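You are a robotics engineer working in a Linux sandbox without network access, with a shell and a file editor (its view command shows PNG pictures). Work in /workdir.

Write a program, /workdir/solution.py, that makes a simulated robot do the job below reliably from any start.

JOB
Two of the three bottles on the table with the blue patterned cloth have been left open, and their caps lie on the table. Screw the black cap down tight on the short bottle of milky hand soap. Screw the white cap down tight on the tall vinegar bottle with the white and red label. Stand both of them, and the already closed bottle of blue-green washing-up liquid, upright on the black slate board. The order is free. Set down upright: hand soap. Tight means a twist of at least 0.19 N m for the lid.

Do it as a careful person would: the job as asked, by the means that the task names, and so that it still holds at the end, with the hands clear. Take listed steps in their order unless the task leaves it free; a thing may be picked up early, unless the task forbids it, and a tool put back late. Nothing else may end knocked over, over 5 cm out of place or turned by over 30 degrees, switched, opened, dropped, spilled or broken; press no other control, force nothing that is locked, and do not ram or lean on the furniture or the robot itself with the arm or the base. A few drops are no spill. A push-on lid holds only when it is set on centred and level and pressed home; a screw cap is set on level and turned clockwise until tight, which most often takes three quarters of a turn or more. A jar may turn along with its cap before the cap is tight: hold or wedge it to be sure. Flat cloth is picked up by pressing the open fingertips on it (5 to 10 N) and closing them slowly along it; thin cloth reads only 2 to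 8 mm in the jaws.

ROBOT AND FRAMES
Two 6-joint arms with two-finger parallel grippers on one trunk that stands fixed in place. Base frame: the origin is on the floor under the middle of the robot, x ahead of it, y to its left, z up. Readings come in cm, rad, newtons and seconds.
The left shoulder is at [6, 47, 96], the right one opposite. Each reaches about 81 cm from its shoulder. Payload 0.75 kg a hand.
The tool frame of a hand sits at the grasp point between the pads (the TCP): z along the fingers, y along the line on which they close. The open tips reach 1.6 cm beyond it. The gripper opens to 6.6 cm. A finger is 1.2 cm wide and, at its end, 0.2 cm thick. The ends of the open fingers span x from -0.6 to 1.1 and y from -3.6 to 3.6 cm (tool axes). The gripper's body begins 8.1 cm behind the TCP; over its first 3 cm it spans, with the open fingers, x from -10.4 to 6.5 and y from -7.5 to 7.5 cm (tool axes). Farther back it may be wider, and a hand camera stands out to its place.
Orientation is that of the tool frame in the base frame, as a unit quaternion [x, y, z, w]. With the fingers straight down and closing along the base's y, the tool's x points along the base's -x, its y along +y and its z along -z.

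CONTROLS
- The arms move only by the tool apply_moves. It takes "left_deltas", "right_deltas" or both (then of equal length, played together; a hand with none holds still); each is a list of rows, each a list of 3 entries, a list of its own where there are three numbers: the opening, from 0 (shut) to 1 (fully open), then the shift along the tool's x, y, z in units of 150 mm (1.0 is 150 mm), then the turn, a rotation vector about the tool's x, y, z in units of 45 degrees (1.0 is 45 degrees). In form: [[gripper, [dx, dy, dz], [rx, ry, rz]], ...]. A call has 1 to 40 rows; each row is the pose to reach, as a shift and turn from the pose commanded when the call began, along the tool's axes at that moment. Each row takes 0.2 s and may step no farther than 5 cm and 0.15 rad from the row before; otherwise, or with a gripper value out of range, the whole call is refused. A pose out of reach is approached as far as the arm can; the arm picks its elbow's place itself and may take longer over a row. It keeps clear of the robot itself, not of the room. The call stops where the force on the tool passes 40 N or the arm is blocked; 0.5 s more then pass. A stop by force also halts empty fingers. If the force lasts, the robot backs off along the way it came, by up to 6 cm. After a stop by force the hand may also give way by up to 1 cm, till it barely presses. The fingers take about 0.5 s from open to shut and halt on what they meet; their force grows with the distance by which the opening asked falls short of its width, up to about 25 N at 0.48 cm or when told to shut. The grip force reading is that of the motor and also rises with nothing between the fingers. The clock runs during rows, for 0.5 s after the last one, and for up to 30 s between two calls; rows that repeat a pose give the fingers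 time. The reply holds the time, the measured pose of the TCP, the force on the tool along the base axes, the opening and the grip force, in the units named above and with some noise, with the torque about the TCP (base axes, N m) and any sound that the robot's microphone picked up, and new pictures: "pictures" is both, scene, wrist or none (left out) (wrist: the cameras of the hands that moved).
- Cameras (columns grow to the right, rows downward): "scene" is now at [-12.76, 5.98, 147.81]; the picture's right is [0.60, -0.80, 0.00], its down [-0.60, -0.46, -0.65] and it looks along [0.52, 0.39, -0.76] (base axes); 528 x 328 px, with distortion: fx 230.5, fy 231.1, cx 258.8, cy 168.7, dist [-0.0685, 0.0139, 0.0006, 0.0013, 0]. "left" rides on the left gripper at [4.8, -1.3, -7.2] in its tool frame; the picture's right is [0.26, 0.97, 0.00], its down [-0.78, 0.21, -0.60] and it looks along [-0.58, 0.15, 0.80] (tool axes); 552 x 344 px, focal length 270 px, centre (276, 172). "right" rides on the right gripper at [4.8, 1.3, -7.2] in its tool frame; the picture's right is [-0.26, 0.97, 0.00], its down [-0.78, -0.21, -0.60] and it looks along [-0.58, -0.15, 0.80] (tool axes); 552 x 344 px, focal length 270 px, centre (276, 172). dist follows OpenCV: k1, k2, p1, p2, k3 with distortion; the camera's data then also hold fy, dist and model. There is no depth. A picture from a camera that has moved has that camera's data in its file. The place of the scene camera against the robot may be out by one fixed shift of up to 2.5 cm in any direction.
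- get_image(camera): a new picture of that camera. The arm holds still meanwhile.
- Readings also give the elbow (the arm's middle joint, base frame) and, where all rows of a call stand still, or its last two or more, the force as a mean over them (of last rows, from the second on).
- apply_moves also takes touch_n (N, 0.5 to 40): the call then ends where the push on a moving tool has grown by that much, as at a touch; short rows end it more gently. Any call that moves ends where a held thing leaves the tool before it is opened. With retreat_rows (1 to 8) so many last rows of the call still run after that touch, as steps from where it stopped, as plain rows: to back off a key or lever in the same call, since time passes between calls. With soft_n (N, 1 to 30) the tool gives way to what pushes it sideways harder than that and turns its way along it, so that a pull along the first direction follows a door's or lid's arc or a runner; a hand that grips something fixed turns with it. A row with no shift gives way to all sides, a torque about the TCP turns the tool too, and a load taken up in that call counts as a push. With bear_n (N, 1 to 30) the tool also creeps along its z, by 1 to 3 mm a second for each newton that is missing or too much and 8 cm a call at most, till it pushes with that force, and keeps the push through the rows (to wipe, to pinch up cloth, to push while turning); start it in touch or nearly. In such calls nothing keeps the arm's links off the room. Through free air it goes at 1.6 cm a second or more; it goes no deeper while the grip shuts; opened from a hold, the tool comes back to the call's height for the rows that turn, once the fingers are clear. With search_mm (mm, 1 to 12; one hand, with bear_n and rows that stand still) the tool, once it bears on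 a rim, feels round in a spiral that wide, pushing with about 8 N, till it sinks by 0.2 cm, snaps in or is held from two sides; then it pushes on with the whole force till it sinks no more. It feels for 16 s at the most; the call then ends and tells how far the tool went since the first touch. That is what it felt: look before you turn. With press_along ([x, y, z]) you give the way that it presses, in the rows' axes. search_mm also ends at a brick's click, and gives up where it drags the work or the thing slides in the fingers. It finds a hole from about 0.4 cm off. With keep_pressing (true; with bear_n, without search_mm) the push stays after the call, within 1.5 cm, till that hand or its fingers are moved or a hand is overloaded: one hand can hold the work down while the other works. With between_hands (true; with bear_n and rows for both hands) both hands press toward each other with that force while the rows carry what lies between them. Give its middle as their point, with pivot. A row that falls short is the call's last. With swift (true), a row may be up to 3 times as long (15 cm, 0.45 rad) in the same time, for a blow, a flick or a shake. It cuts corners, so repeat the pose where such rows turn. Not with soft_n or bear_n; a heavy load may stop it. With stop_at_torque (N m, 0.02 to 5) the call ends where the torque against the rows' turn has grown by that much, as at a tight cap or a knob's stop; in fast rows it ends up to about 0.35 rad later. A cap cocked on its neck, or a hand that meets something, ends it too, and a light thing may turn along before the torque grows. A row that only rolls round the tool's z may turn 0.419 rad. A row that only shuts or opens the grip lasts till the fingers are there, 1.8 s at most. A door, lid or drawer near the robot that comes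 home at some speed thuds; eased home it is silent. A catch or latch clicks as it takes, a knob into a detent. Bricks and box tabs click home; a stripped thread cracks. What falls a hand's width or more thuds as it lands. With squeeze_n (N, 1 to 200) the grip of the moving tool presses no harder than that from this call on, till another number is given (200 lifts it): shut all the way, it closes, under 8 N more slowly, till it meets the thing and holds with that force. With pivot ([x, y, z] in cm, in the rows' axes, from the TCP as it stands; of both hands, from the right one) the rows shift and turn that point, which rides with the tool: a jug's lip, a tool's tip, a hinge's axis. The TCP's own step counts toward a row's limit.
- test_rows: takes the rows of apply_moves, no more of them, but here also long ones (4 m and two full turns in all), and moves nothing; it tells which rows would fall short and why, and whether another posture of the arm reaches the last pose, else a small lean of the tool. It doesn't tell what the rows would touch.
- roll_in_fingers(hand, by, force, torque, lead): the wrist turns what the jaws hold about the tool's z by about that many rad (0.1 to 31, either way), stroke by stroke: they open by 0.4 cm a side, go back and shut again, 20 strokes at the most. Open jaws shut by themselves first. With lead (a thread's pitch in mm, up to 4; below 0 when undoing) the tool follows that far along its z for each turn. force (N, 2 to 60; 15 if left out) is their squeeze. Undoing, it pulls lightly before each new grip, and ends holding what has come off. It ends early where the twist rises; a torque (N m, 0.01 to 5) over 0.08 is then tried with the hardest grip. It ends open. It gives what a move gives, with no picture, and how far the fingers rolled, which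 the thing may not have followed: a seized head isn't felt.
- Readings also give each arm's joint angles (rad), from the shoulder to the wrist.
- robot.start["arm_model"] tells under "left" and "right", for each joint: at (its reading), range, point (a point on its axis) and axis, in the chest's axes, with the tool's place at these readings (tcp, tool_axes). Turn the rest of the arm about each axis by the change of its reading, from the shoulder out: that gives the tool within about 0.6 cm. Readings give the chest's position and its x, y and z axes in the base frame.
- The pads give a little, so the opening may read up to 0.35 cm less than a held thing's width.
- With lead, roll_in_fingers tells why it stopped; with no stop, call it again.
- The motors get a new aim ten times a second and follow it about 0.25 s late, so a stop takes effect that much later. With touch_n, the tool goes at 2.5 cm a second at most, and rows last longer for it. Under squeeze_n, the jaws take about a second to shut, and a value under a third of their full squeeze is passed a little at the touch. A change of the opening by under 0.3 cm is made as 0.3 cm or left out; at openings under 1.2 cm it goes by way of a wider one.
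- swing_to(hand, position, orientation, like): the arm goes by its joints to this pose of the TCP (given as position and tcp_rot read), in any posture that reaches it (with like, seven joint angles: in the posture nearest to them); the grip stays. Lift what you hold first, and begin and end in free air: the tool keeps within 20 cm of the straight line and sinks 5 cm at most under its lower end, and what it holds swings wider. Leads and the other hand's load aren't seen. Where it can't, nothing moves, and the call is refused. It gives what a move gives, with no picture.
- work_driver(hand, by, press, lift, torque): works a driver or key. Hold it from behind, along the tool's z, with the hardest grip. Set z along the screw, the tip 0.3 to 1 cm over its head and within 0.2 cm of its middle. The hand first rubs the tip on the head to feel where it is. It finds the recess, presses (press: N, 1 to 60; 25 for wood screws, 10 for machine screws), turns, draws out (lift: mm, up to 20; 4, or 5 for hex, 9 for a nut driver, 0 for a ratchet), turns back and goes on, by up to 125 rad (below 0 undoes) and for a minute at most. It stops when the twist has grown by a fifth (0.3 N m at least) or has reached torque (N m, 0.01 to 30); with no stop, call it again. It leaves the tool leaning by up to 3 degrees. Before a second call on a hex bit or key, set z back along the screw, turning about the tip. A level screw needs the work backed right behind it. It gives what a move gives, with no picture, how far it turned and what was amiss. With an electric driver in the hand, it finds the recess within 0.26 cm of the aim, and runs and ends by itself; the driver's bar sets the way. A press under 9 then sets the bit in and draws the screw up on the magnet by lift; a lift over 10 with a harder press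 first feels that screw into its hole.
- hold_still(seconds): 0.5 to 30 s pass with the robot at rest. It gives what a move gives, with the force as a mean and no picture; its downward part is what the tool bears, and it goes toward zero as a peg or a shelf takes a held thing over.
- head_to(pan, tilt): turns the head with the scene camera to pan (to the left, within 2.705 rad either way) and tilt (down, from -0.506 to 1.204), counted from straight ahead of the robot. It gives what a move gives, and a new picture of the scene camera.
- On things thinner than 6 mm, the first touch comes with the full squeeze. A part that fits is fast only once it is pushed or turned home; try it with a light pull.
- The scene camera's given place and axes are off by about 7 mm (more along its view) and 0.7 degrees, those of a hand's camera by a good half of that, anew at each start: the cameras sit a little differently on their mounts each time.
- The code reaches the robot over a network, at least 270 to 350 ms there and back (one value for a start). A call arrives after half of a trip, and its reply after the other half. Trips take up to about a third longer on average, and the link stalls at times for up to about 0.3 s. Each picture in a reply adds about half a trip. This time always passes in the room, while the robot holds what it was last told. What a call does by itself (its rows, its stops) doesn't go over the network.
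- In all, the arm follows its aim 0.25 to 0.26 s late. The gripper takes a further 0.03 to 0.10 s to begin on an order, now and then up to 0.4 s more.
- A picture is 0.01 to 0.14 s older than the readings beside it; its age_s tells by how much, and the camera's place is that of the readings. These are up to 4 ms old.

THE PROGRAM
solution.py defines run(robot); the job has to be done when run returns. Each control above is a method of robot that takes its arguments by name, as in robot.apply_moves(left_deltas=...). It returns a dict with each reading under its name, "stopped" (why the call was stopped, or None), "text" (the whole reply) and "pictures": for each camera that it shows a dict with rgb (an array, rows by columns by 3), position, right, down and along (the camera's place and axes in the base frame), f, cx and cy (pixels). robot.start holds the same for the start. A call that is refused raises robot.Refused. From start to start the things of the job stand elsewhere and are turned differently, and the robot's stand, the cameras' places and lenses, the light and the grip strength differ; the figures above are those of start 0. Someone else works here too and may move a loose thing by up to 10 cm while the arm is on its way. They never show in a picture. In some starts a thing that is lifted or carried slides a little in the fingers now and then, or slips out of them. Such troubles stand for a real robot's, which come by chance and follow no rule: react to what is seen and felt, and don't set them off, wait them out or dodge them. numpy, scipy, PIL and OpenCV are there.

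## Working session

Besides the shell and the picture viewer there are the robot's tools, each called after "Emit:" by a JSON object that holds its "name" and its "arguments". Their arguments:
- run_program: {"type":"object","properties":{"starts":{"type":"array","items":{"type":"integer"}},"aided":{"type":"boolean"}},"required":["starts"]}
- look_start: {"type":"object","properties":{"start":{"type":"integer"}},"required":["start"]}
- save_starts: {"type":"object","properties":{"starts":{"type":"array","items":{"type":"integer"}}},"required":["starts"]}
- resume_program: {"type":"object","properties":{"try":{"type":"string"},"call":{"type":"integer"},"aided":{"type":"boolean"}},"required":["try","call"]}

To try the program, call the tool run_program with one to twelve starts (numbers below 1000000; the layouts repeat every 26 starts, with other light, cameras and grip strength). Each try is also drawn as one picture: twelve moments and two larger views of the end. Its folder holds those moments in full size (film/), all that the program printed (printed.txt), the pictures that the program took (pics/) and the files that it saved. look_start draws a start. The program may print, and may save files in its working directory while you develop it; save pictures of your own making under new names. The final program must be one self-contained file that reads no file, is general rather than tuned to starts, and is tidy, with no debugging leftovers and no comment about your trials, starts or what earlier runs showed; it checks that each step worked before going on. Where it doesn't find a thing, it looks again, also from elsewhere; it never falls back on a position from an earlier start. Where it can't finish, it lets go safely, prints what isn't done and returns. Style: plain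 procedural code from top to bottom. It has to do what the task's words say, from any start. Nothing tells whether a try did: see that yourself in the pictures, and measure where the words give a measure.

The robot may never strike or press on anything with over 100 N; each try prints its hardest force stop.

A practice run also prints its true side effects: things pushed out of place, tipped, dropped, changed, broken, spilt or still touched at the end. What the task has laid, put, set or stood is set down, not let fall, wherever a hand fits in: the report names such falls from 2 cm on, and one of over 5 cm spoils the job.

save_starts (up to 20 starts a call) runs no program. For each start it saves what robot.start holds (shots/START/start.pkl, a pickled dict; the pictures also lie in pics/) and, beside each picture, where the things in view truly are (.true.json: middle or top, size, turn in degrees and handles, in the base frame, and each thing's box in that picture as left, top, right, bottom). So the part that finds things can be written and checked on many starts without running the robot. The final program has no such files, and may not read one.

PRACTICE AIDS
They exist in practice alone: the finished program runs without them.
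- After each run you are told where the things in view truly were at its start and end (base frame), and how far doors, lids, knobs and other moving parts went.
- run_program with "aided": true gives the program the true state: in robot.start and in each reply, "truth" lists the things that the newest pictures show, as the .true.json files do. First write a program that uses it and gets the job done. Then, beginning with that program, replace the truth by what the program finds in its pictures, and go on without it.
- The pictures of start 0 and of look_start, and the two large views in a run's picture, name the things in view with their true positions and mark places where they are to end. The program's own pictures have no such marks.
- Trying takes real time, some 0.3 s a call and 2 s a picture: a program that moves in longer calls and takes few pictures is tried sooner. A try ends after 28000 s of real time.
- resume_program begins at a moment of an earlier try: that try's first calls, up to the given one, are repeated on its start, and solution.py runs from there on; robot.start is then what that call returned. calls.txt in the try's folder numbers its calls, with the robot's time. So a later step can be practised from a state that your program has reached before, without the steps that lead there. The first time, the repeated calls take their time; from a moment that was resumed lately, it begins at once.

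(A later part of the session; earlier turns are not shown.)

Emit:
{"name": "run_program", "arguments": {"starts": [12,13,14,15,16,17,18,19,20,21,22,23]}}

```text
start 12: the program ran to its end; ended at 647 s after 234 calls; force stops 0; side effects: none; picture: runs/027_start12/film.png
truly, at the start (base frame, cm): washing-up liquid bottle middle [42.0, -7.9, 84.8], turned -129.0 degrees; slate board middle [64.0, -10.0, 75.8], turned 0.0 degrees; hand soap bottle middle [42.0, 4.0, 82.8], turned 0.0 degrees; vinegar cleaner bottle middle [31.6, -18.1, 88.3], turned 143.0 degrees; lid middle [42.0, -7.9, 94.2], turned -129.0 degrees; lid middle [32.0, 7.0, 75.7], turned 0.0 degrees; lid middle [32.0, -27.0, 75.7], turned 0.0 degrees
truly, at the end (base frame, cm): washing-up liquid bottle middle [69.2, -9.6, 86.6], turned 162.0 degrees; slate board middle [64.0, -10.0, 75.8], turned 0.0 degrees; hand soap bottle middle [60.4, -9.5, 84.6], turned -31.0 degrees; vinegar cleaner bottle middle [51.6, -10.2, 90.1], turned 144.0 degrees; lid middle [51.6, -10.2, 103.0], turned -105.0 degrees
30 [ 31.66 -17.95  -0.35] [ 30.16 -14.95  -0.35] 2.16 
[131 387s] confirm vinegar [-0.2   0.01  0.  ] 0.92 2 [-0.2   0.01  0.  ] 0.92 
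[133 390s] confirm vinegar [-0.21 -0.07  0.  ] 0.94 2 [-0.21 -0.06  0.  ] 0.94 
[135 395s] gripped vinegar 2.16 [-0.02  0.13 22.71] 
[137 398s] carry vinegar 2.13 [ 0.   -0.11  0.11] 
[139 401s]   descended [0.02 0.16 0.14] 
[140 404s] down vinegar [ 0.06  0.26 -0.07] 2.13 
[143 409s] confirm vinegar [-0.16  0.06  0.  ] 0.83 2 [-0.16  0.06  0.  ] 0.83 
== checkpoint 143 step
[144 416s] work cost vinegar 0.06 None 
[144 416s] cap vinegar right 
[146 420s] confirm white cap [-0.1  -0.03  0.  ] 1.00 1 [-0.1  -0.03  0.  ] 1.00 
[151 428s]   descended [-0.15 -0.06 -0.1 ] 
[152 429s] gripped white cap 2.79 [-0.1  -0.07  1.73] 
[156 445s] confirm vinegar [ 0.13 -0.08  0.  ] 0.58 1 [ 0.13 -0.08  0.  ] 0.61 
[158 448s] confirm vinegar [ 0.03 -0.07  0.  ] 0.73 1 [ 0.03 -0.07  0.  ] 0.73 
[160 452s] gripped vinegar 4.88 [ 0.14  0.39 14.13] 
== checkpoint 160 held
[162 454s] held cap [-0.1  -0.08  0.17 -0.  ] 0.63 
[162 454s] top vinegar [ 0.05 -0.08 -0.03 -0.  ] 0.52 
[166 460s]   descended [0.01 0.04 0.06] 
[167 464s] set vinegar [0.5  0.11 0.79]  
[170 469s] top vinegar [0.25 0.02 0.26 0.  ] 0.49 
[170 469s] cap on neck vinegar  
[174 475s]   descended [ 0.07  0.02 -0.04] 
[175 476s] regripped vinegar 2.79 
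   [176] stopped: stopped in row 34 (right hand): the torque grew by the amount asked; the commanded pose is now the measured one
[180 489s] tighten [0.28 0.4  0.49 0.51] 2.75 
[180 489s] turned vinegar 4.91 True [-0.44  0.32 27.17]  
== checkpoint 184 step
[186 505s] move vinegar right 0.30 [ 30.52 -14.75  -0.17] [ 51.52 -10.25  -0.17] 17.36 
[188 516s] confirm vinegar [-0.2   0.18  0.  ] 0.63 2 [-0.2   0.18  0.  ] 0.67 
[190 519s] confirm vinegar [-0.28  0.18  0.  ] 0.80 2 [-0.76  0.17  0.  ] 0.81 
[192 523s] gripped vinegar 2.09 [-0.01  0.04 22.81] 
[195 529s] carry vinegar 2.09 [-0.23 -0.02  0.04] 
[196 532s] carry vinegar 2.09 [ 0.1   0.19 -0.11] 
[198 534s]   descended [0.07 0.03 0.04] 
[199 537s] down vinegar [ 0.2   0.03 -0.01] 2.09 
[202 542s] confirm vinegar [-0.14  0.2   0.  ] 0.58 2 [-0.14  0.2   0.  ] 0.59 
== checkpoint 202 step
[234 646s] slate [64. -9.] -1.50 0.23 
[234 646s]    before [0.18] 
[234 646s] found hand soap [60.32 -9.22 76.93] 0.46 3.02 
[234 646s] found vinegar [ 51.55 -10.05  76.93] 0.54 1.05 
[234 646s] found washing-up liquid [69.25 -9.33 76.93] 0.31 2.53 
Done.
real 1656 [(180, 1310), (54, 140)]

start 13: the program ran to its end; ended at 658 s after 246 calls; force stops 0; side effects: none; picture: runs/027_start13/film.png
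truly, at the start (base frame, cm): washing-up liquid bottle middle [33.1, 1.3, 84.8], turned -49.0 degrees; slate board middle [59.0, 5.0, 75.8], turned 0.0 degrees; hand soap bottle middle [37.0, 19.0, 82.8], turned 0.0 degrees; vinegar cleaner bottle middle [37.0, -9.0, 88.3], turned 0.0 degrees; lid middle [33.1, 1.3, 94.2], turned -49.0 degrees; lid middle [27.0, -12.0, 75.7], turned 0.0 degrees; lid middle [27.0, 22.0, 75.7], turned 0.0 degrees
truly, at the end (base frame, cm): washing-up liquid bottle middle [66.0, 5.8, 86.6], turned 26.0 degrees; slate board middle [59.0, 5.0, 75.8], turned 0.0 degrees; hand soap bottle middle [56.7, 5.2, 84.6], turned 31.0 degrees; vinegar cleaner bottle middle [47.7, 4.5, 90.1], turned 2.0 degrees
[141 386s]   descended [ 0.03  0.01 -0.01] 
[142 389s] down vinegar [ 0.07 -0.04 -0.13] 2.08 
[145 394s] confirm vinegar [-0.43  0.17  0.  ] 0.60 2 [-0.43  0.17  0.  ] 0.60 
== checkpoint 145 step
[146 401s] work cost vinegar 8.79 None 
[146 401s] cap vinegar right 
[148 408s] confirm white cap [ 0.07 -0.08 -0.  ] 1.00 1 [ 0.07 -0.08 -0.  ] 1.00 
[153 416s]   descended [-0.07 -0.21 -0.05] 
[154 418s] gripped white cap 2.78 [ 0.   -0.16  1.75] 
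[158 433s] confirm vinegar [ 0.05 -0.35  0.  ] 0.61 1 [ 0.8 -1.2  0. ] 0.68 
[160 436s] confirm vinegar [ 0.37 -1.02  0.  ] 0.53 1 [ 0.92 -1.33  0.  ] 0.68 
[162 440s] gripped vinegar 4.78 [-0.3   0.28 14.18] 
== checkpoint 162 held
[164 442s] held cap [-0.17 -0.02  0.12  0.02] 0.61 
[164 442s] top vinegar [ 0.22  0.41  0.05 -0.  ] 0.51 
[168 448s]   descended [0.05 0.02 0.16] 
[169 451s] set vinegar [ 0.2  -0.14 -0.34]  
[170 454s] set vinegar [ 0.68 -0.14 -0.12]  
[171 457s] set vinegar [ 0.95 -0.15 -0.02]  
[172 460s] set vinegar [ 0.78 -0.1  -0.01]  
[175 465s] held cap [-0.26 -0.01  0.32  0.22] 0.62 
[175 465s] top vinegar [-0.08 -0.37  0.07  0.  ] 0.53 
[179 471s]   descended [-0.01  0.06  0.18] 
[180 474s] set vinegar [-0.19  0.04  0.77]  
[183 478s] top vinegar [ 0.12 -0.08  0.37  0.  ] 0.50 
[183 478s] cap on neck vinegar  
[187 484s]   descended [-0.08 -0.02  0.17] 
[188 486s] regripped vinegar 2.81 
   [189] stopped: stopped in row 34 (right hand): the torque grew by the amount asked; the commanded pose is now the measured one
[191 496s] tighten [0.29 0.77] 2.78 
[191 496s] turned vinegar 4.72 True [-0.34 -0.12 27.3 ]  
== checkpoint 195 step
[197 514s] move vinegar right 0.30 [ 37.96 -14.92   1.4 ] [48.46  4.58  1.4 ] 8.38 
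[199 523s] confirm vinegar [-0.27 -0.03  0.  ] 0.67 2 [-0.27 -0.02  0.  ] 0.67 
[201 526s] confirm vinegar [-0.3  0.1  0. ] 0.76 2 [-0.3  0.1  0. ] 0.76 
[203 530s] gripped vinegar 2.13 [ 0.06  0.05 22.7 ] 
[206 536s] carry vinegar 2.13 [ 0.12 -0.14  0.33] 
[207 538s] carry vinegar 2.13 [ 0.05  0.06 -0.15] 
[209 541s]   descended [-0.04  0.   -0.11] 
[210 543s] down vinegar [ 0.01  0.12 -0.04] 2.13 
[213 549s] confirm vinegar [-0.24  0.49  0.  ] 0.64 2 [-0.24  0.49  0.  ] 0.64 
== checkpoint 213 step
[246 658s] slate [59.5  6. ] 1.50 0.26 
[246 658s]    before [0.25] 
[246 658s] found hand soap [57.14  5.7  76.86] 0.50 3.00 
[246 658s] found vinegar [48.26  4.77 76.86] 0.49 2.76 
[246 658s] found washing-up liquid [66.45  6.25 76.86] 0.34 2.45 
Done.
real 1610 [(191, 1283), (55, 140)]

start 14: the program ran to its end; ended at 653 s after 240 calls; force stops 0; side effects: none; picture: runs/027_start14/film.png
truly, at the start (base frame, cm): washing-up liquid bottle middle [36.8, -16.8, 84.8], turned 103.0 degrees; slate board middle [66.0, -17.2, 75.8], turned 4.0 degrees; hand soap bottle middle [37.0, -1.0, 82.8], turned 0.0 degrees; vinegar cleaner bottle middle [37.0, -29.0, 88.3], turned 0.0 degrees; lid middle [36.8, -16.8, 94.2], turned 103.0 degrees; lid middle [27.0, -32.0, 75.7], turned 0.0 degrees
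truly, at the end (base frame, cm): washing-up liquid bottle middle [70.6, -16.0, 86.6], turned 134.0 degrees; slate board middle [66.0, -17.2, 75.8], turned 4.0 degrees; hand soap bottle middle [62.6, -17.0, 84.6], turned -60.0 degrees; vinegar cleaner bottle middle [53.6, -17.3, 90.1], turned -10.0 degrees; lid middle [53.6, -17.3, 103.0], turned -88.0 degrees
inegar [-0.05 -0.02  0.  ] 0.74 2 [-0.05 -0.02  0.  ] 0.74 
[139 388s] gripped vinegar 2.23 [-0.14 -0.06 22.64] 
[141 394s] carry vinegar 2.23 [ 0.25 -0.1  -0.06] 
[142 395s] carry vinegar 2.23 [-0.04  0.03  0.06] 
[144 398s]   descended [-0.04  0.23  0.01] 
[145 400s] down vinegar [ 0.04  0.26 -0.19] 2.23 
[148 407s] confirm vinegar [ 0.66 -0.22  0.  ] 0.44 2 [ 0.83 -0.25  0.  ] 0.50 
== checkpoint 148 step
[149 414s] work cost vinegar 2.14 None 
[149 414s] cap vinegar right 
[151 418s] confirm white cap [-0.04 -0.12  0.  ] 1.00 1 [-0.04 -0.12  0.  ] 1.00 
[156 426s]   descended [0.09 0.06 0.07] 
[157 428s] gripped white cap 2.86 [ 0.04 -0.    1.84] 
[161 444s] confirm vinegar [ 0.31 -0.57  0.  ] 0.76 1 [ 0.31 -0.57  0.  ] 0.76 
[163 448s] confirm vinegar [ 0.32 -1.1   0.  ] 0.61 1 [ 0.33 -1.1   0.  ] 0.61 
[165 451s] gripped vinegar 4.76 [ 0.11  0.12 14.04] 
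== checkpoint 165 held
[167 454s] held cap [ 0.06 -0.02  0.09  0.03] 0.69 
[167 454s] top vinegar [ 0.08  0.07  0.14 -0.  ] 0.63 
[171 460s]   descended [-0.07  0.09 -0.01] 
[172 463s] set vinegar [0.38 0.01 0.43]  
[173 466s] set vinegar [0.79 0.11 0.73]  
[176 471s] top vinegar [ 0.42  0.19  0.28 -0.  ] 0.53 
[176 471s] cap on neck vinegar  
[180 478s]   descended [-0.01 -0.01 -0.08] 
[181 479s] regripped vinegar 2.81 
   [182] stopped: stopped in row 34 (right hand): the torque grew by the amount asked; the commanded pose is now the measured one
[187 493s] tighten [0.33 0.32 0.48 0.45 0.48] 2.82 
[187 493s] turned vinegar 5.00 True [-0.34  0.23 27.11]  
== checkpoint 191 step
[193 510s] move vinegar right 0.30 [ 27.34 -16.7   -0.17] [ 54.34 -18.2   -0.17] 9.20 
[195 520s] confirm vinegar [0.03 0.26 0.  ] 0.61 2 [0.03 0.26 0.  ] 0.61 
[197 523s] confirm vinegar [0.1  0.18 0.  ] 0.54 2 [0.12 0.17 0.  ] 0.56 
[199 528s] gripped vinegar 2.06 [ 0.22  0.01 22.77] 
[201 532s] carry vinegar 2.06 [-0.27  0.21 -0.13] 
[202 535s] carry vinegar 2.06 [-0.02 -0.13 -0.35] 
[203 537s] carry vinegar 2.06 [ 0.12  0.17 -0.03] 
[205 540s]   descended [ 0.1  -0.08 -0.01] 
[206 543s] down vinegar [ 0.13  0.07 -0.05] 2.06 
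[209 549s] confirm vinegar [-0.31  0.36 -0.  ] 0.58 2 [-0.31  0.36 -0.  ] 0.58 
== checkpoint 209 step
[240 652s] slate [ 66.5 -17. ] 4.50 0.22 
[240 652s]    before [0.21] 
[240 652s] found hand soap [ 62.9  -17.5   76.86] 0.45 3.14 
[240 652s] found vinegar [ 54.1  -17.87  76.86] 0.52 2.10 
[240 652s] found washing-up liquid [ 71.27 -16.61  76.86] 0.31 2.08 
Done.
real 1698 [(186, 1339), (54, 148)]

start 15: the program ran to its end; ended at 830 s after 287 calls; force stops 0; side effects: none; picture: runs/027_start15/film.png
truly, at the start (base frame, cm): washing-up liquid bottle middle [29.2, 10.3, 84.8], turned -163.0 degrees; slate board middle [62.8, 6.6, 75.8], turned 1.0 degrees; hand soap bottle middle [37.0, 24.0, 82.8], turned 0.0 degrees; vinegar cleaner bottle middle [30.0, -13.1, 88.3], turned 72.0 degrees; lid middle [29.2, 10.3, 94.2], turned -163.0 degrees; lid middle [27.0, -7.0, 75.7], turned 0.0 degrees; lid middle [27.0, 27.0, 75.7], turned 0.0 degrees
truly, at the end (base frame, cm): washing-up liquid bottle middle [68.7, 6.8, 86.6], turned -143.0 degrees; slate board middle [62.8, 6.6, 75.8], turned 1.0 degrees; hand soap bottle middle [60.0, 5.9, 84.6], turned 19.0 degrees; vinegar cleaner bottle middle [51.1, 7.5, 90.1], turned 97.0 degrees
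13 -0.    0.  ] 0.99 2 [-0.12  0.    0.  ] 0.99 
[182 556s] confirm vinegar [-0.16  0.02 -0.  ] 0.84 2 [-0.16  0.02 -0.  ] 0.84 
[185 561s] gripped vinegar 2.13 [ 0.02 -0.13 22.74] 
[188 567s] carry vinegar 2.05 [0.01 0.1  0.35] 
[189 569s] carry vinegar 2.05 [0.12 0.01 0.17] 
[191 572s]   descended [ 0.   -0.01  0.1 ] 
[192 574s] down vinegar [0.12 0.12 0.08] 2.05 
[195 580s] confirm vinegar [-0.32  0.04  0.  ] 0.60 2 [-0.32  0.04  0.  ] 0.60 
== checkpoint 195 step
[196 586s] work cost vinegar 4.86 None 
[196 586s] cap vinegar right 
[198 592s] confirm white cap [-0.03  0.02  0.  ] 1.00 1 [-0.03  0.02  0.  ] 1.00 
[203 600s]   descended [-0.14 -0.12 -0.16] 
[204 602s] gripped white cap 2.81 [-0.02  0.03  1.69] 
[208 621s] confirm vinegar [ 0.25 -0.25  0.  ] 0.59 1 [ 0.25 -0.25  0.  ] 0.59 
[210 624s] confirm vinegar [ 0.53 -0.4   0.  ] 0.38 1 [ 3.15 -5.2   0.  ] 0.50 
[212 628s] gripped vinegar 4.83 [-0.29  0.17 14.16] 
== checkpoint 212 held
[214 630s] held cap [-0.06  0.01  0.17  0.01] 0.63 
[214 630s] top vinegar [-0.04 -0.24  0.07  0.  ] 0.56 
[218 636s]   descended [-0.04 -0.08  0.16] 
[219 640s] set vinegar [ 0.45 -0.05  0.71]  
[222 644s] top vinegar [ 0.36 -0.03  0.34 -0.  ] 0.56 
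[222 644s] cap on neck vinegar  
[226 650s]   descended [-0.05  0.    0.2 ] 
[227 651s] regripped vinegar 2.81 
   [228] stopped: stopped in row 36 (right hand): the torque grew by the amount asked; the commanded pose is now the measured one
[231 664s] tighten [0.35 0.33 0.57] 2.81 
[231 664s] turned vinegar 5.08 True [-0.3   0.03 27.35]  
== checkpoint 235 step
[237 683s] move vinegar left 0.30 [ 36.34 -15.1   -0.7 ] [51.34  7.4  -0.17] 12.96 
[239 694s] confirm vinegar [-0.14  0.48  0.  ] 0.54 2 [0.05 0.35 0.  ] 0.55 
[241 697s] confirm vinegar [0.44 0.08 0.  ] 0.47 2 [0.44 0.08 0.  ] 0.51 
[243 701s] gripped vinegar 1.94 [-0.07 -0.1  22.55] 
[246 707s] carry vinegar 1.94 [ 0.15 -0.13  0.59] 
[247 710s] carry vinegar 1.94 [-0.35  0.15  0.67] 
[248 712s] carry vinegar 1.94 [ 0.14 -0.03 -0.09] 
[250 714s]   descended [0.02 0.08 0.02] 
[251 717s] down vinegar [ 0.03 -0.1  -0.18] 1.94 
[254 722s] confirm vinegar [-0.45  0.57  0.  ] 0.60 2 [-0.45  0.57  0.  ] 0.61 
== checkpoint 254 step
[287 830s] slate [62.5  7.5] 1.50 0.27 
[287 830s]    before [0.23] 
[287 830s] found hand soap [59.62  6.06 76.83] 0.55 2.36 
[287 830s] found vinegar [51.05  7.84 76.83] 0.54 2.05 
[287 830s] found washing-up liquid [68.63  7.16 76.83] 0.29 2.54 
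Done.
real 2330 [(218, 1862), (69, 219)]

start 16: the program ran to its end; ended at 1093 s after 355 calls; force stops 0; side effects: none; picture: runs/027_start16/film.png
truly, at the start (base frame, cm): washing-up liquid bottle middle [37.3, 7.3, 84.8], turned -84.0 degrees; slate board middle [59.0, 5.0, 75.8], turned 0.0 degrees; hand soap bottle middle [37.0, 19.0, 82.8], turned 0.0 degrees; vinegar cleaner bottle middle [32.8, -1.7, 88.3], turned 14.0 degrees; lid middle [37.3, 7.3, 94.2], turned -84.0 degrees; lid middle [27.0, 22.0, 75.7], turned 0.0 degrees; lid middle [27.0, -12.0, 75.7], turned 0.0 degrees
truly, at the end (base frame, cm): washing-up liquid bottle middle [66.0, 4.0, 86.6], turned -73.0 degrees; slate board middle [59.0, 5.0, 75.8], turned 0.0 degrees; hand soap bottle middle [56.8, 5.9, 84.6], turned -16.0 degrees; vinegar cleaner bottle middle [35.7, -15.0, 88.3], turned 14.0 degrees
s]    before [0.33] 
[199 572s] found hand soap [57.08  5.66 76.88] 0.57 2.64 
[199 572s] found vinegar [ 35.9  -15.25  75.08] 0.51 -16.25 
[199 572s] found washing-up liquid [66.6   3.69 76.88] 0.29 1.39 
[203 593s]   descended [-0.17  0.   -0.03] 
== checkpoint 206 located
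[207 603s] work cost vinegar 3.34 None 
[207 603s] cap vinegar right 
[209 610s] confirm white cap [-0.06  0.22  0.  ] 1.00 1 [-0.06  0.23  0.  ] 1.00 
[214 617s]   descended [0.03 0.1  0.01] 
[215 619s] gripped white cap 2.81 [-0.06  0.17  1.82] 
[219 637s] confirm vinegar [ 0.51 -0.76 -0.  ] 0.67 1 [ 0.97 -1.43  0.  ] 0.78 
[221 640s] confirm vinegar [ 0.28 -0.37  0.  ] 0.42 1 [ 1.05 -1.94  0.  ] 0.69 
Trouble: the vinegar is not where it was.
[221 640s] trouble  
[261 786s] slate [59.5  5. ] -1.50 0.41 
[261 786s]    before [0.41] 
[261 786s] found hand soap [57.08  5.57 76.88] 0.56 2.73 
[261 786s] found vinegar [ 35.99 -15.12  75.08] 0.35 -16.12 
[261 786s] found washing-up liquid [66.52  3.68 76.88] 0.26 1.38 
[265 808s]   descended [-0.01 -0.05 -0.05] 
== checkpoint 268 located
[269 819s] work cost vinegar 3.47 None 
[269 819s] cap vinegar right 
[271 825s] confirm white cap [0.07 0.06 0.  ] 1.00 1 [0.07 0.06 0.  ] 1.00 
[276 832s]   descended [0.11 0.16 0.17] 
[277 834s] gripped white cap 2.83 [0.12 0.16 1.97] 
[281 852s] confirm vinegar [ 0.28 -0.44  0.  ] 0.69 1 [ 0.76 -1.29  0.  ] 0.79 
[283 855s] confirm vinegar [ 0.14 -0.4   0.  ] 0.37 1 [ 0.8 -2.   0. ] 0.59 
Trouble: the vinegar is not where it was.
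[283 855s] trouble  
[320 984s] slate [59.5  5. ] -1.50 0.36 
[320 984s]    before [0.34] 
[320 984s] found hand soap [57.02  5.65 76.88] 0.55 2.65 
[320 984s] found vinegar [ 35.85 -15.03  75.08] 0.38 -16.03 
[320 984s] found washing-up liquid [66.58  3.83 76.88] 0.29 1.53 
[324 1002s]   descended [-0.09  0.02 -0.1 ] 
== checkpoint 327 located
[328 1012s] work cost vinegar 3.03 None 
[328 1012s] cap vinegar right 
[330 1019s] confirm white cap [-0.12  0.02  0.  ] 1.00 1 [-0.12  0.02  0.  ] 1.00 
[335 1026s]   descended [ 0.05 -0.04 -0.05] 
[336 1028s] gripped white cap 2.78 [0.11 0.04 1.78] 
[340 1046s] confirm vinegar [ 0.44 -0.59  0.  ] 0.75 1 [ 0.97 -1.47  0.  ] 0.76 
[342 1049s] confirm vinegar [ 0.33 -0.52  0.  ] 0.38 1 [ 0.98 -2.    0.  ] 0.69 
Trouble: the vinegar is not where it was.
[342 1049s] trouble  
[350 1074s]   descended [-0.01 -0.01  0.06] 
Not done: the vinegar is not capped tight; the vinegar does not stand on the slate.
real 4239 [(269, 3685), (86, 347)]

start 17: the program ran to its end; ended at 639 s after 236 calls; force stops 0; side effects: none; picture: runs/027_start17/film.png
truly, at the start (base frame, cm): washing-up liquid bottle middle [37.2, 0.5, 84.8], turned -95.0 degrees; slate board middle [59.0, 0.0, 75.8], turned 0.0 degrees; hand soap bottle middle [37.0, 14.0, 82.8], turned 0.0 degrees; vinegar cleaner bottle middle [28.5, -7.6, 88.3], turned -144.0 degrees; lid middle [37.2, 0.5, 94.2], turned -95.0 degrees; lid middle [27.0, 17.0, 75.7], turned 0.0 degrees; lid middle [27.0, -17.0, 75.7], turned 0.0 degrees
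truly, at the end (base frame, cm): washing-up liquid bottle middle [64.6, 1.6, 86.6], turned -84.0 degrees; slate board middle [59.0, 0.0, 75.8], turned 0.0 degrees; hand soap bottle middle [55.5, 0.0, 84.6], turned -3.0 degrees; vinegar cleaner bottle middle [47.2, -0.1, 90.1], turned -145.0 degrees
94 -5.96 -2.09] 7.73 
[131 379s] confirm vinegar [ 0.09 -0.03  0.  ] 0.77 2 [ 0.09 -0.03  0.  ] 0.77 
[133 382s] confirm vinegar [ 0.04 -0.05  0.  ] 0.93 2 [ 0.04 -0.05  0.  ] 0.93 
[135 386s] gripped vinegar 2.17 [ 0.12 -0.06 22.87] 
[138 391s] carry vinegar 2.17 [ 0.1 -0.1  0.4] 
[140 394s]   descended [-0.02 -0.04  0.02] 
[141 397s] down vinegar [ 0.03 -0.1   0.07] 2.17 
[144 403s] confirm vinegar [-0.14  0.03  0.  ] 0.95 2 [-0.14  0.03  0.  ] 0.95 
== checkpoint 144 step
[145 408s] work cost vinegar 5.62 None 
[145 408s] cap vinegar right 
[147 413s] confirm white cap [0.02 0.04 0.  ] 1.00 1 [0.02 0.04 0.  ] 1.00 
[152 420s]   descended [-0.03 -0.11 -0.03] 
[153 422s] gripped white cap 2.84 [ 0.08 -0.1   1.78] 
[158 440s] confirm vinegar [-0.32 -0.11  0.  ] 0.75 1 [-0.32 -0.11  0.  ] 0.75 
[160 443s] confirm vinegar [-0.29 -0.09  0.  ] 0.89 1 [-0.29 -0.09  0.  ] 0.89 
[162 447s] gripped vinegar 4.80 [ 0.25  0.19 14.23] 
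== checkpoint 162 held
[164 450s] held cap [ 0.08 -0.07  0.08  0.03] 0.66 
[164 450s] top vinegar [ 0.04 -0.27  0.13  0.  ] 0.52 
[168 456s]   descended [-0.02  0.    0.03] 
[169 459s] set vinegar [0.43 0.11 0.85]  
[172 463s] top vinegar [0.36 0.09 0.27 0.  ] 0.58 
[172 463s] cap on neck vinegar  
[176 469s]   descended [-0.05  0.1   0.13] 
[177 471s] regripped vinegar 2.84 
   [178] stopped: stopped in row 34 (right hand): the torque grew by the amount asked; the commanded pose is now the measured one
[181 483s] tighten [0.27 0.3  0.6 ] 2.84 
[181 483s] turned vinegar 4.77 True [-0.35 -0.07 27.21]  
== checkpoint 185 step
[187 498s] move vinegar right 0.30 [24.37 -6.23  1.4 ] [46.87 -0.23  1.4 ] 12.56 
[189 507s] confirm vinegar [-0.4   0.08  0.  ] 0.68 2 [-0.4   0.08  0.  ] 0.68 
[191 510s] confirm vinegar [-0.35  0.01  0.  ] 0.82 2 [-0.35  0.01  0.  ] 0.82 
[193 514s] gripped vinegar 2.11 [-0.08  0.13 22.76] 
[196 520s] carry vinegar 2.11 [-0.04 -0.04  0.23] 
[197 523s] carry vinegar 2.11 [ 0.2   0.07 -0.15] 
[198 524s] carry vinegar 2.11 [-0.18  0.   -0.05] 
[200 527s]   descended [0.2  0.09 0.44] 
[201 529s] down vinegar [0.33 0.05 0.03] 2.11 
[204 535s] confirm vinegar [-0.07 -0.11 -0.  ] 0.76 2 [-0.07 -0.11 -0.  ] 0.76 
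== checkpoint 204 step
[236 639s] slate [46.5 10. ] -82.50 0.21 
[236 639s]    before [0.2] 
[236 639s] found hand soap [55.13  0.28 76.83] 0.50 3.08 
[236 639s] found vinegar [47.14  0.15 76.83] 0.57 2.14 
[236 639s] found washing-up liquid [64.52  1.75 76.83] 0.31 1.45 
Done.
real 1593 [(182, 1269), (54, 136)]

start 18: the program ran to its end; ended at 634 s after 234 calls; force stops 0; side effects: none; picture: runs/027_start18/film.png
truly, at the start (base frame, cm): washing-up liquid bottle middle [31.4, 1.9, 84.8], turned 55.0 degrees; slate board middle [59.5, -1.5, 75.8], turned -5.0 degrees; hand soap bottle middle [37.0, 14.0, 82.8], turned 0.0 degrees; vinegar cleaner bottle middle [36.9, -9.0, 88.3], turned 39.0 degrees; lid middle [31.4, 1.9, 94.2], turned 55.0 degrees; lid middle [27.0, -17.0, 75.7], turned 0.0 degrees; lid middle [27.0, 17.0, 75.7], turned 0.0 degrees
truly, at the end (base frame, cm): washing-up liquid bottle middle [63.1, 0.1, 86.6], turned 84.0 degrees; slate board middle [59.5, -1.5, 75.8], turned -5.0 degrees; hand soap bottle middle [55.2, -1.1, 84.6], turned 11.0 degrees; vinegar cleaner bottle middle [48.0, 0.7, 90.1], turned 36.0 degrees
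 0.82 2 [ 0.   -0.07  0.  ] 0.82 
[128 363s] confirm vinegar [0.03 0.1  0.  ] 0.73 2 [0.03 0.1  0.  ] 0.73 
[130 367s] gripped vinegar 2.11 [-0.03 -0.02 22.78] 
[133 374s] carry vinegar 2.11 [ 0.01 -0.23  0.76] 
[134 375s] carry vinegar 2.11 [-0.02  0.06  0.17] 
[136 378s]   descended [-0.06 -0.02 -0.04] 
[137 380s] down vinegar [ 0.13 -0.14  0.03] 2.11 
[140 386s] confirm vinegar [ 0.23 -0.35  0.  ] 0.71 2 [ 0.23 -0.35  0.  ] 0.71 
== checkpoint 140 step
[141 392s] work cost vinegar 5.12 None 
[141 392s] cap vinegar right 
[143 397s] confirm white cap [0.03 0.06 0.  ] 1.00 1 [0.03 0.06 0.  ] 1.00 
[148 404s]   descended [-0.    0.09  0.06] 
[149 406s] gripped white cap 2.84 [-0.05  0.01  1.85] 
[154 425s] confirm vinegar [-0.02 -0.98  0.  ] 0.69 1 [-0.02 -1.    0.  ] 0.72 
[156 428s] confirm vinegar [ 0.05 -0.72  0.  ] 0.79 1 [ 0.05 -0.72  0.  ] 0.79 
[158 432s] gripped vinegar 4.82 [ 0.28  0.17 14.09] 
== checkpoint 158 held
[160 434s] held cap [ 0.05 -0.05  0.14  0.01] 0.68 
[160 434s] top vinegar [-0.24 -0.16  0.03 -0.  ] 0.60 
[164 440s]   descended [ 0.05  0.03 -0.15] 
[165 444s] set vinegar [0.51 0.1  0.73]  
[168 448s] top vinegar [ 0.22  0.1   0.27 -0.  ] 0.51 
[168 448s] cap on neck vinegar  
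[172 454s]   descended [-0.    0.09 -0.01] 
[173 455s] regripped vinegar 2.83 
   [174] stopped: stopped in row 34 (right hand): the torque grew by the amount asked; the commanded pose is now the measured one
[179 470s] tighten [0.33 0.33 0.46 0.49 0.63] 2.79 
[179 470s] turned vinegar 5.05 True [-0.27  0.04 27.18]  
== checkpoint 183 step
[185 486s] move vinegar left 0.65 [24.56 -6.1  -0.35] [47.06  1.4  -0.35] 15.70 
[187 496s] confirm vinegar [ 0.19 -0.07  0.  ] 0.65 2 [ 0.19 -0.07  0.  ] 0.65 
[189 499s] confirm vinegar [-0.07  0.03  0.  ] 0.61 2 [-0.07  0.03  0.  ] 0.63 
[191 504s] gripped vinegar 2.24 [ 0.06  0.01 22.93] 
[194 509s] carry vinegar 2.24 [-0.16 -0.02  0.33] 
[195 512s] carry vinegar 2.24 [ 0.27 -0.25 -0.29] 
[196 514s] carry vinegar 2.23 [ 0.02  0.27 -0.25] 
[198 516s]   descended [ 0.01 -0.17  0.78] 
[199 519s] down vinegar [ 0.07 -0.16  0.3 ] 2.23 
[202 524s] confirm vinegar [ 0.14 -0.26  0.  ] 0.99 2 [ 0.14 -0.26  0.  ] 0.99 
== checkpoint 202 step
[234 633s] slate [46.   9.5] -84.00 0.20 
[234 633s]    before [0.17] 
[234 633s] found hand soap [54.53 -0.96 76.85] 0.47 2.49 
[234 633s] found vinegar [47.51  0.82 76.85] 0.50 2.45 
[234 633s] found washing-up liquid [62.49  0.24 76.85] 0.27 1.69 
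Done.
real 1424 [(180, 1078), (54, 133)]

start 19: the program ran to its end; ended at 839 s after 279 calls; force stops 0; side effects: none; picture: runs/027_start19/film.png
truly, at the start (base frame, cm): washing-up liquid bottle middle [29.3, -3.6, 84.8], turned 49.0 degrees; slate board middle [59.0, 0.0, 75.8], turned 0.0 degrees; hand soap bottle middle [37.0, 14.0, 82.8], turned 0.0 degrees; vinegar cleaner bottle middle [37.0, -14.0, 88.3], turned 0.0 degrees; lid middle [29.3, -3.6, 94.2], turned 49.0 degrees; lid middle [27.0, -17.0, 75.7], turned 0.0 degrees; lid middle [27.0, 17.0, 75.7], turned 0.0 degrees
truly, at the end (base frame, cm): washing-up liquid bottle middle [62.7, 1.4, 86.6], turned 89.0 degrees; slate board middle [59.0, 0.0, 75.8], turned 0.0 degrees; hand soap bottle middle [53.9, 0.5, 84.6], turned 20.0 degrees; vinegar cleaner bottle middle [46.3, -1.9, 90.1], turned 0.0 degrees
-1.57 -0.  ] 0.75 
[143 433s] confirm vinegar [ 0.45 -0.17 -0.  ] 0.50 1 [ 1.13 -1.62 -0.  ] 0.75 
Trouble: the vinegar is not where it was.
[143 433s] trouble  
[180 561s] slate [58.5  0. ] -1.50 0.28 
[180 561s]    before [0.26] 
[180 561s] found hand soap [53.52 -0.01 76.9 ] 0.59 3.29 
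[180 561s] found vinegar [ 36.78 -14.28  75.1 ] 0.49 -10.28 
[180 561s] found washing-up liquid [62.62  0.73 76.9 ] 0.35 1.97 
[184 580s]   descended [ 0.06 -0.01 -0.13] 
== checkpoint 187 located
[188 591s] work cost vinegar 4.72 None 
[188 591s] cap vinegar right 
[190 597s] confirm white cap [0.21 0.13 0.  ] 1.00 1 [0.21 0.13 0.  ] 1.00 
[195 605s]   descended [-0.09 -0.26 -0.2 ] 
[196 607s] gripped white cap 2.80 [ 0.   -0.05  1.62] 
[200 626s] confirm vinegar [ 0.02  0.03 -0.  ] 0.64 1 [ 1.14 -1.64 -0.  ] 0.76 
[202 629s] confirm vinegar [ 0.33 -0.22 -0.  ] 0.57 1 [ 0.99 -1.49 -0.  ] 0.72 
[204 633s] gripped vinegar 4.79 [-0.26  0.2  14.2 ] 
== checkpoint 204 held
[206 636s] held cap [-0.14 -0.07  0.24 -0.01] 0.64 
[206 636s] top vinegar [ 0.14  0.01  0.   -0.  ] 0.56 
[210 643s]   descended [-0.   -0.07 -0.02] 
[211 646s] set vinegar [0.32 0.15 0.31]  
[212 649s] set vinegar [0.92 0.19 0.78]  
[215 654s] top vinegar [0.49 0.04 0.12 0.  ] 0.47 
[215 654s] cap on neck vinegar  
[219 660s]   descended [0.02 0.05 0.04] 
[220 662s] regripped vinegar 2.80 
   [221] stopped: stopped in row 34 (right hand): the torque grew by the amount asked; the commanded pose is now the measured one
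[223 673s] tighten [0.33 0.68] 2.80 
[223 673s] turned vinegar 4.74 True [-0.17  0.1  27.13]  
== checkpoint 227 step
[229 692s] move vinegar right 0.30 [ 37.41 -14.23   0.  ] [46.41 -2.23  0.  ] 22.70 
[231 702s] confirm vinegar [-0.34 -0.04 -0.  ] 0.63 2 [-0.39 -0.04  0.  ] 0.67 
[233 705s] confirm vinegar [-0.43  0.03 -0.  ] 0.67 2 [-0.43  0.03 -0.  ] 0.67 
[235 710s] gripped vinegar 2.03 [ 0.01  0.12 22.75] 
[238 716s] carry vinegar 2.03 [-0.13  0.02  0.12] 
[239 718s] carry vinegar 2.03 [-0.    0.14 -0.09] 
[241 720s]   descended [ 0.01 -0.02  0.05] 
[242 723s] down vinegar [ 0.06  0.03 -0.05] 2.03 
[245 729s] confirm vinegar [-0.28 -0.26  0.  ] 0.57 2 [-0.27 -0.26  0.  ] 0.61 
== checkpoint 245 step
[279 838s] slate [45.5 10. ] -88.50 0.27 
[279 838s]    before [0.14] 
[279 838s] found hand soap [53.62 -0.02 76.9 ] 0.53 3.28 
[279 838s] found vinegar [46.18 -2.44 76.9 ] 0.55 1.18 
[279 838s] found washing-up liquid [62.61  0.74 76.9 ] 0.30 1.96 
Done.
real 1385 [(211, 1076), (68, 140)]

start 20: the program ran to its end; ended at 634 s after 234 calls; force stops 0; side effects: none; picture: runs/027_start20/film.png
truly, at the start (base frame, cm): washing-up liquid bottle middle [33.8, -19.2, 84.8], turned 162.0 degrees; slate board middle [67.4, -10.6, 75.8], turned 2.0 degrees; hand soap bottle middle [42.0, 4.0, 82.8], turned 0.0 degrees; vinegar cleaner bottle middle [42.0, -24.0, 88.3], turned 0.0 degrees; lid middle [33.8, -19.2, 94.2], turned 162.0 degrees; lid middle [32.0, -27.0, 75.7], turned 0.0 degrees
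truly, at the end (base frame, cm): washing-up liquid bottle middle [70.3, -9.8, 86.6], turned 152.0 degrees; slate board middle [67.4, -10.6, 75.8], turned 2.0 degrees; hand soap bottle middle [62.0, -10.5, 84.6], turned -46.0 degrees; vinegar cleaner bottle middle [54.2, -13.4, 90.1], turned -2.0 degrees; lid middle [54.2, -13.4, 103.0], turned -97.0 degrees
0.30 [ 41.6  -23.71  -0.35] [ 32.6  -13.21  -0.35] 4.79 
[131 372s] confirm vinegar [-0.15 -0.01  0.  ] 0.87 2 [-0.15 -0.01  0.  ] 0.87 
[133 375s] confirm vinegar [-0.14  0.05  0.  ] 0.76 2 [-0.14  0.05  0.  ] 0.76 
[135 379s] gripped vinegar 2.13 [ 0.04  0.03 22.69] 
[138 385s] carry vinegar 2.13 [ 0.12 -0.1   0.07] 
[140 388s]   descended [-0.04  0.14  0.02] 
[141 390s] down vinegar [ 0.07  0.2  -0.16] 2.13 
[144 395s] confirm vinegar [-0.29  0.11  0.  ] 0.93 2 [-0.29  0.11  0.  ] 0.93 
== checkpoint 144 step
[145 402s] work cost vinegar 0.00 None 
[145 402s] cap vinegar right 
[147 407s] confirm white cap [ 0.   -0.08  0.  ] 1.00 1 [ 0.   -0.08  0.  ] 1.00 
[152 414s]   descended [0.17 0.09 0.04] 
[153 416s] gripped white cap 2.87 [0.23 0.15 1.86] 
[157 432s] confirm vinegar [-0.11 -0.12 -0.  ] 0.98 1 [-0.11 -0.12 -0.  ] 0.98 
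[159 434s] confirm vinegar [ 0.   -0.07  0.  ] 0.91 1 [ 0.   -0.07  0.  ] 0.91 
[161 438s] gripped vinegar 4.81 [ 0.05  0.34 14.1 ] 
== checkpoint 161 held
[163 441s] held cap [ 0.2  -0.   -0.02 -0.03] 0.69 
[163 441s] top vinegar [ 0.15 -0.07  0.09 -0.  ] 0.57 
[167 447s]   descended [0.05 0.07 0.07] 
[168 450s] set vinegar [0.55 0.08 0.86]  
[171 454s] top vinegar [ 0.39  0.01  0.47 -0.  ] 0.56 
[171 454s] cap on neck vinegar  
[175 460s]   descended [-0.01 -0.08  0.04] 
[176 462s] regripped vinegar 2.81 
   [177] stopped: stopped in row 34 (right hand): the torque grew by the amount asked; the commanded pose is now the measured one
[180 477s] tighten [0.33 0.34 0.52] 2.79 
[180 477s] turned vinegar 4.81 True [-0.39 -0.04 27.21]  
== checkpoint 184 step
[186 493s] move vinegar right 0.30 [ 33.22 -13.07  -0.35] [ 54.22 -13.07  -0.35] 27.37 
[188 502s] confirm vinegar [-0.64  0.14 -0.  ] 0.72 2 [-0.64  0.14 -0.  ] 0.72 
[190 506s] confirm vinegar [-0.57  0.23  0.  ] 0.76 2 [-0.57  0.23  0.  ] 0.76 
[192 510s] gripped vinegar 1.99 [ 0.07  0.09 22.74] 
[195 515s] carry vinegar 1.99 [-0.19  0.22 -0.09] 
[196 518s] carry vinegar 1.98 [0.01 0.16 0.03] 
[198 521s]   descended [ 0.06 -0.12 -0.03] 
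[199 523s] down vinegar [ 0.1 -0.2  0.3] 1.98 
[202 529s] confirm vinegar [-0.46  0.24  0.  ] 0.58 2 [-0.46  0.24  0.  ] 0.58 
== checkpoint 202 step
[234 633s] slate [54.5 -5.5] -3.00 0.25 
[234 633s]    before [0.22] 
[234 633s] found hand soap [ 61.57 -10.12  76.8 ] 0.54 3.18 
[234 633s] found vinegar [ 53.77 -13.1   76.8 ] 0.58 0.27 
[234 633s] found washing-up liquid [69.91 -9.37 76.8 ] 0.32 2.07 
Done.
real 1677 [(180, 1347), (54, 136)]

start 21: the program ran to its end; ended at 641 s after 237 calls; force stops 0; side effects: none; picture: runs/027_start21/film.png
truly, at the start (base frame, cm): washing-up liquid bottle middle [30.0, 8.6, 84.8], turned -159.0 degrees; slate board middle [63.0, 9.4, 75.8], turned -176.0 degrees; hand soap bottle middle [42.0, 24.0, 82.8], turned 0.0 degrees; vinegar cleaner bottle middle [34.5, 0.6, 88.3], turned -112.0 degrees; lid middle [30.0, 8.6, 94.2], turned -159.0 degrees; lid middle [32.0, 27.0, 75.7], turned 0.0 degrees
truly, at the end (base frame, cm): washing-up liquid bottle middle [70.6, 10.9, 86.6], turned -119.0 degrees; slate board middle [63.0, 9.4, 75.8], turned -176.0 degrees; hand soap bottle middle [61.7, 8.7, 84.6], turned 6.0 degrees; vinegar cleaner bottle middle [53.3, 8.8, 90.1], turned -102.0 degrees
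 [-0.3  -0.17  0.  ] 0.73 
[134 376s] gripped hand soap 2.69 [-0.03  0.09 15.35] 
[136 381s] carry hand soap 2.69 [0.21 0.06 0.08] 
[137 383s] carry hand soap 2.69 [-0.2  -0.02  0.02] 
[138 385s] carry hand soap 2.69 [ 0.05 -0.06  0.08] 
[140 388s]   descended [ 0.02 -0.02  0.12] 
[141 390s] down hand soap [ 0.04 -0.13 -0.11] 2.69 
[144 396s] confirm hand soap [-0.01 -0.23 -0.  ] 0.97 2 [-0.01 -0.23 -0.  ] 0.97 
== checkpoint 144 step
[145 403s] work cost vinegar 3.36 None 
[145 403s] cap vinegar right 
[147 408s] confirm white cap [-0.06 -0.02  0.  ] 1.00 1 [-0.06 -0.02  0.  ] 1.00 
[152 415s]   descended [0.02 0.15 0.12] 
[153 417s] gripped white cap 2.85 [0.04 0.15 1.92] 
[158 436s] confirm vinegar [-0.17 -0.06  0.  ] 0.78 1 [-0.17 -0.06  0.  ] 0.78 
[160 440s] confirm vinegar [-0.15 -0.05  0.  ] 0.84 1 [-0.15 -0.05  0.  ] 0.84 
[162 444s] gripped vinegar 4.84 [ 0.35  0.18 14.05] 
== checkpoint 162 held
[164 446s] held cap [ 0.1  -0.02 -0.26  0.01] 0.69 
[164 446s] top vinegar [ 0.15 -0.46  0.15  0.  ] 0.57 
[168 452s]   descended [ 0.    0.08 -0.06] 
[169 456s] set vinegar [0.21 0.02 0.51]  
[170 458s] set vinegar [0.64 0.04 0.7 ]  
[173 463s] top vinegar [ 0.16 -0.02  0.4   0.  ] 0.53 
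[173 463s] cap on neck vinegar  
[177 469s]   descended [0.03 0.03 0.02] 
[178 471s] regripped vinegar 2.81 
   [179] stopped: stopped in row 34 (right hand): the torque grew by the amount asked; the commanded pose is now the measured one
[182 482s] tighten [0.34 0.41 0.58] 2.81 
[182 482s] turned vinegar 4.83 True [-0.4   0.17 27.13]  
== checkpoint 186 step
[188 498s] move vinegar left 0.30 [22.96 -8.76 -1.75] [52.96  9.24 -1.57] 12.13 
[190 506s] confirm vinegar [-0.22  0.26  0.  ] 0.87 2 [-0.22  0.26  0.  ] 0.87 
[192 510s] confirm vinegar [-0.12  0.6   0.  ] 0.84 2 [-0.26  0.31  0.  ] 0.89 
[194 514s] gripped vinegar 2.07 [ 0.04 -0.12 22.78] 
[197 520s] carry vinegar 2.03 [-0.23 -0.24  0.61] 
[198 523s] carry vinegar 1.99 [-0.01  0.15 -0.06] 
[199 526s] carry vinegar 1.99 [-0.15  0.09 -0.  ] 
[201 528s]   descended [ 0.25 -0.02  0.16] 
[202 531s] down vinegar [ 0.22 -0.12  0.71] 1.99 
[205 536s] confirm vinegar [0.07 0.24 0.  ] 1.00 2 [0.07 0.24 0.  ] 1.00 
== checkpoint 205 step
[237 641s] slate [63.  10.5] 4.50 0.29 
[237 641s]    before [0.27] 
[237 641s] found hand soap [61.64  9.32 76.74] 0.50 2.27 
[237 641s] found vinegar [53.36  9.31 76.74] 0.52 3.61 
[237 641s] found washing-up liquid [70.65 11.57 76.74] 0.31 2.19 
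Done.
real 2148 [(183, 1786), (54, 174)]

start 22: the program ran to its end; ended at 673 s after 251 calls; force stops 0; side effects: none; picture: runs/027_start22/film.png
truly, at the start (base frame, cm): washing-up liquid bottle middle [32.2, 13.6, 84.8], turned 175.0 degrees; slate board middle [64.0, 10.0, 75.8], turned 0.0 degrees; hand soap bottle middle [42.0, 24.0, 82.8], turned 0.0 degrees; vinegar cleaner bottle middle [34.4, -0.7, 88.3], turned 15.0 degrees; lid middle [32.2, 13.6, 94.2], turned 175.0 degrees; lid middle [32.0, 27.0, 75.7], turned 0.0 degrees
truly, at the end (base frame, cm): washing-up liquid bottle middle [70.1, 10.1, 86.6], turned -154.0 degrees; slate board middle [64.0, 10.0, 75.8], turned 0.0 degrees; hand soap bottle middle [61.6, 9.7, 84.6], turned 24.0 degrees; vinegar cleaner bottle middle [52.7, 10.6, 90.1], turned 16.0 degrees; lid middle [52.7, 10.6, 103.0], turned -16.0 degrees
2   0.  ] 0.85 2 [-0.22  0.2   0.  ] 0.85 
== checkpoint 142 step
[143 398s] work cost vinegar 4.14 None 
[143 398s] cap vinegar right 
[145 404s] confirm white cap [-0.06  0.03  0.  ] 1.00 1 [-0.06  0.03  0.  ] 1.00 
[150 411s]   descended [-0.1  -0.11  0.03] 
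[151 413s] gripped white cap 2.84 [-0.03 -0.04  1.87] 
[156 431s] confirm vinegar [-0.05 -0.01  0.  ] 0.81 1 [-0.05 -0.01  0.  ] 0.81 
[158 434s] confirm vinegar [-0.13 -0.03  0.  ] 0.84 1 [-0.13 -0.02  0.  ] 0.84 
[160 438s] gripped vinegar 4.91 [ 0.43  0.28 14.21] 
== checkpoint 160 held
[162 440s] held cap [ 0.09 -0.05  0.2   0.04] 0.67 
[162 440s] top vinegar [ 0.18 -0.38  0.27  0.  ] 0.58 
[166 446s]   descended [ 0.03  0.   -0.01] 
[167 450s] set vinegar [0.36 0.16 0.27]  
[168 452s] set vinegar [0.9  0.33 0.54]  
[169 455s] set vinegar [1.12 0.4  0.53]  
[170 458s] set vinegar [1.04 0.33 0.53]  
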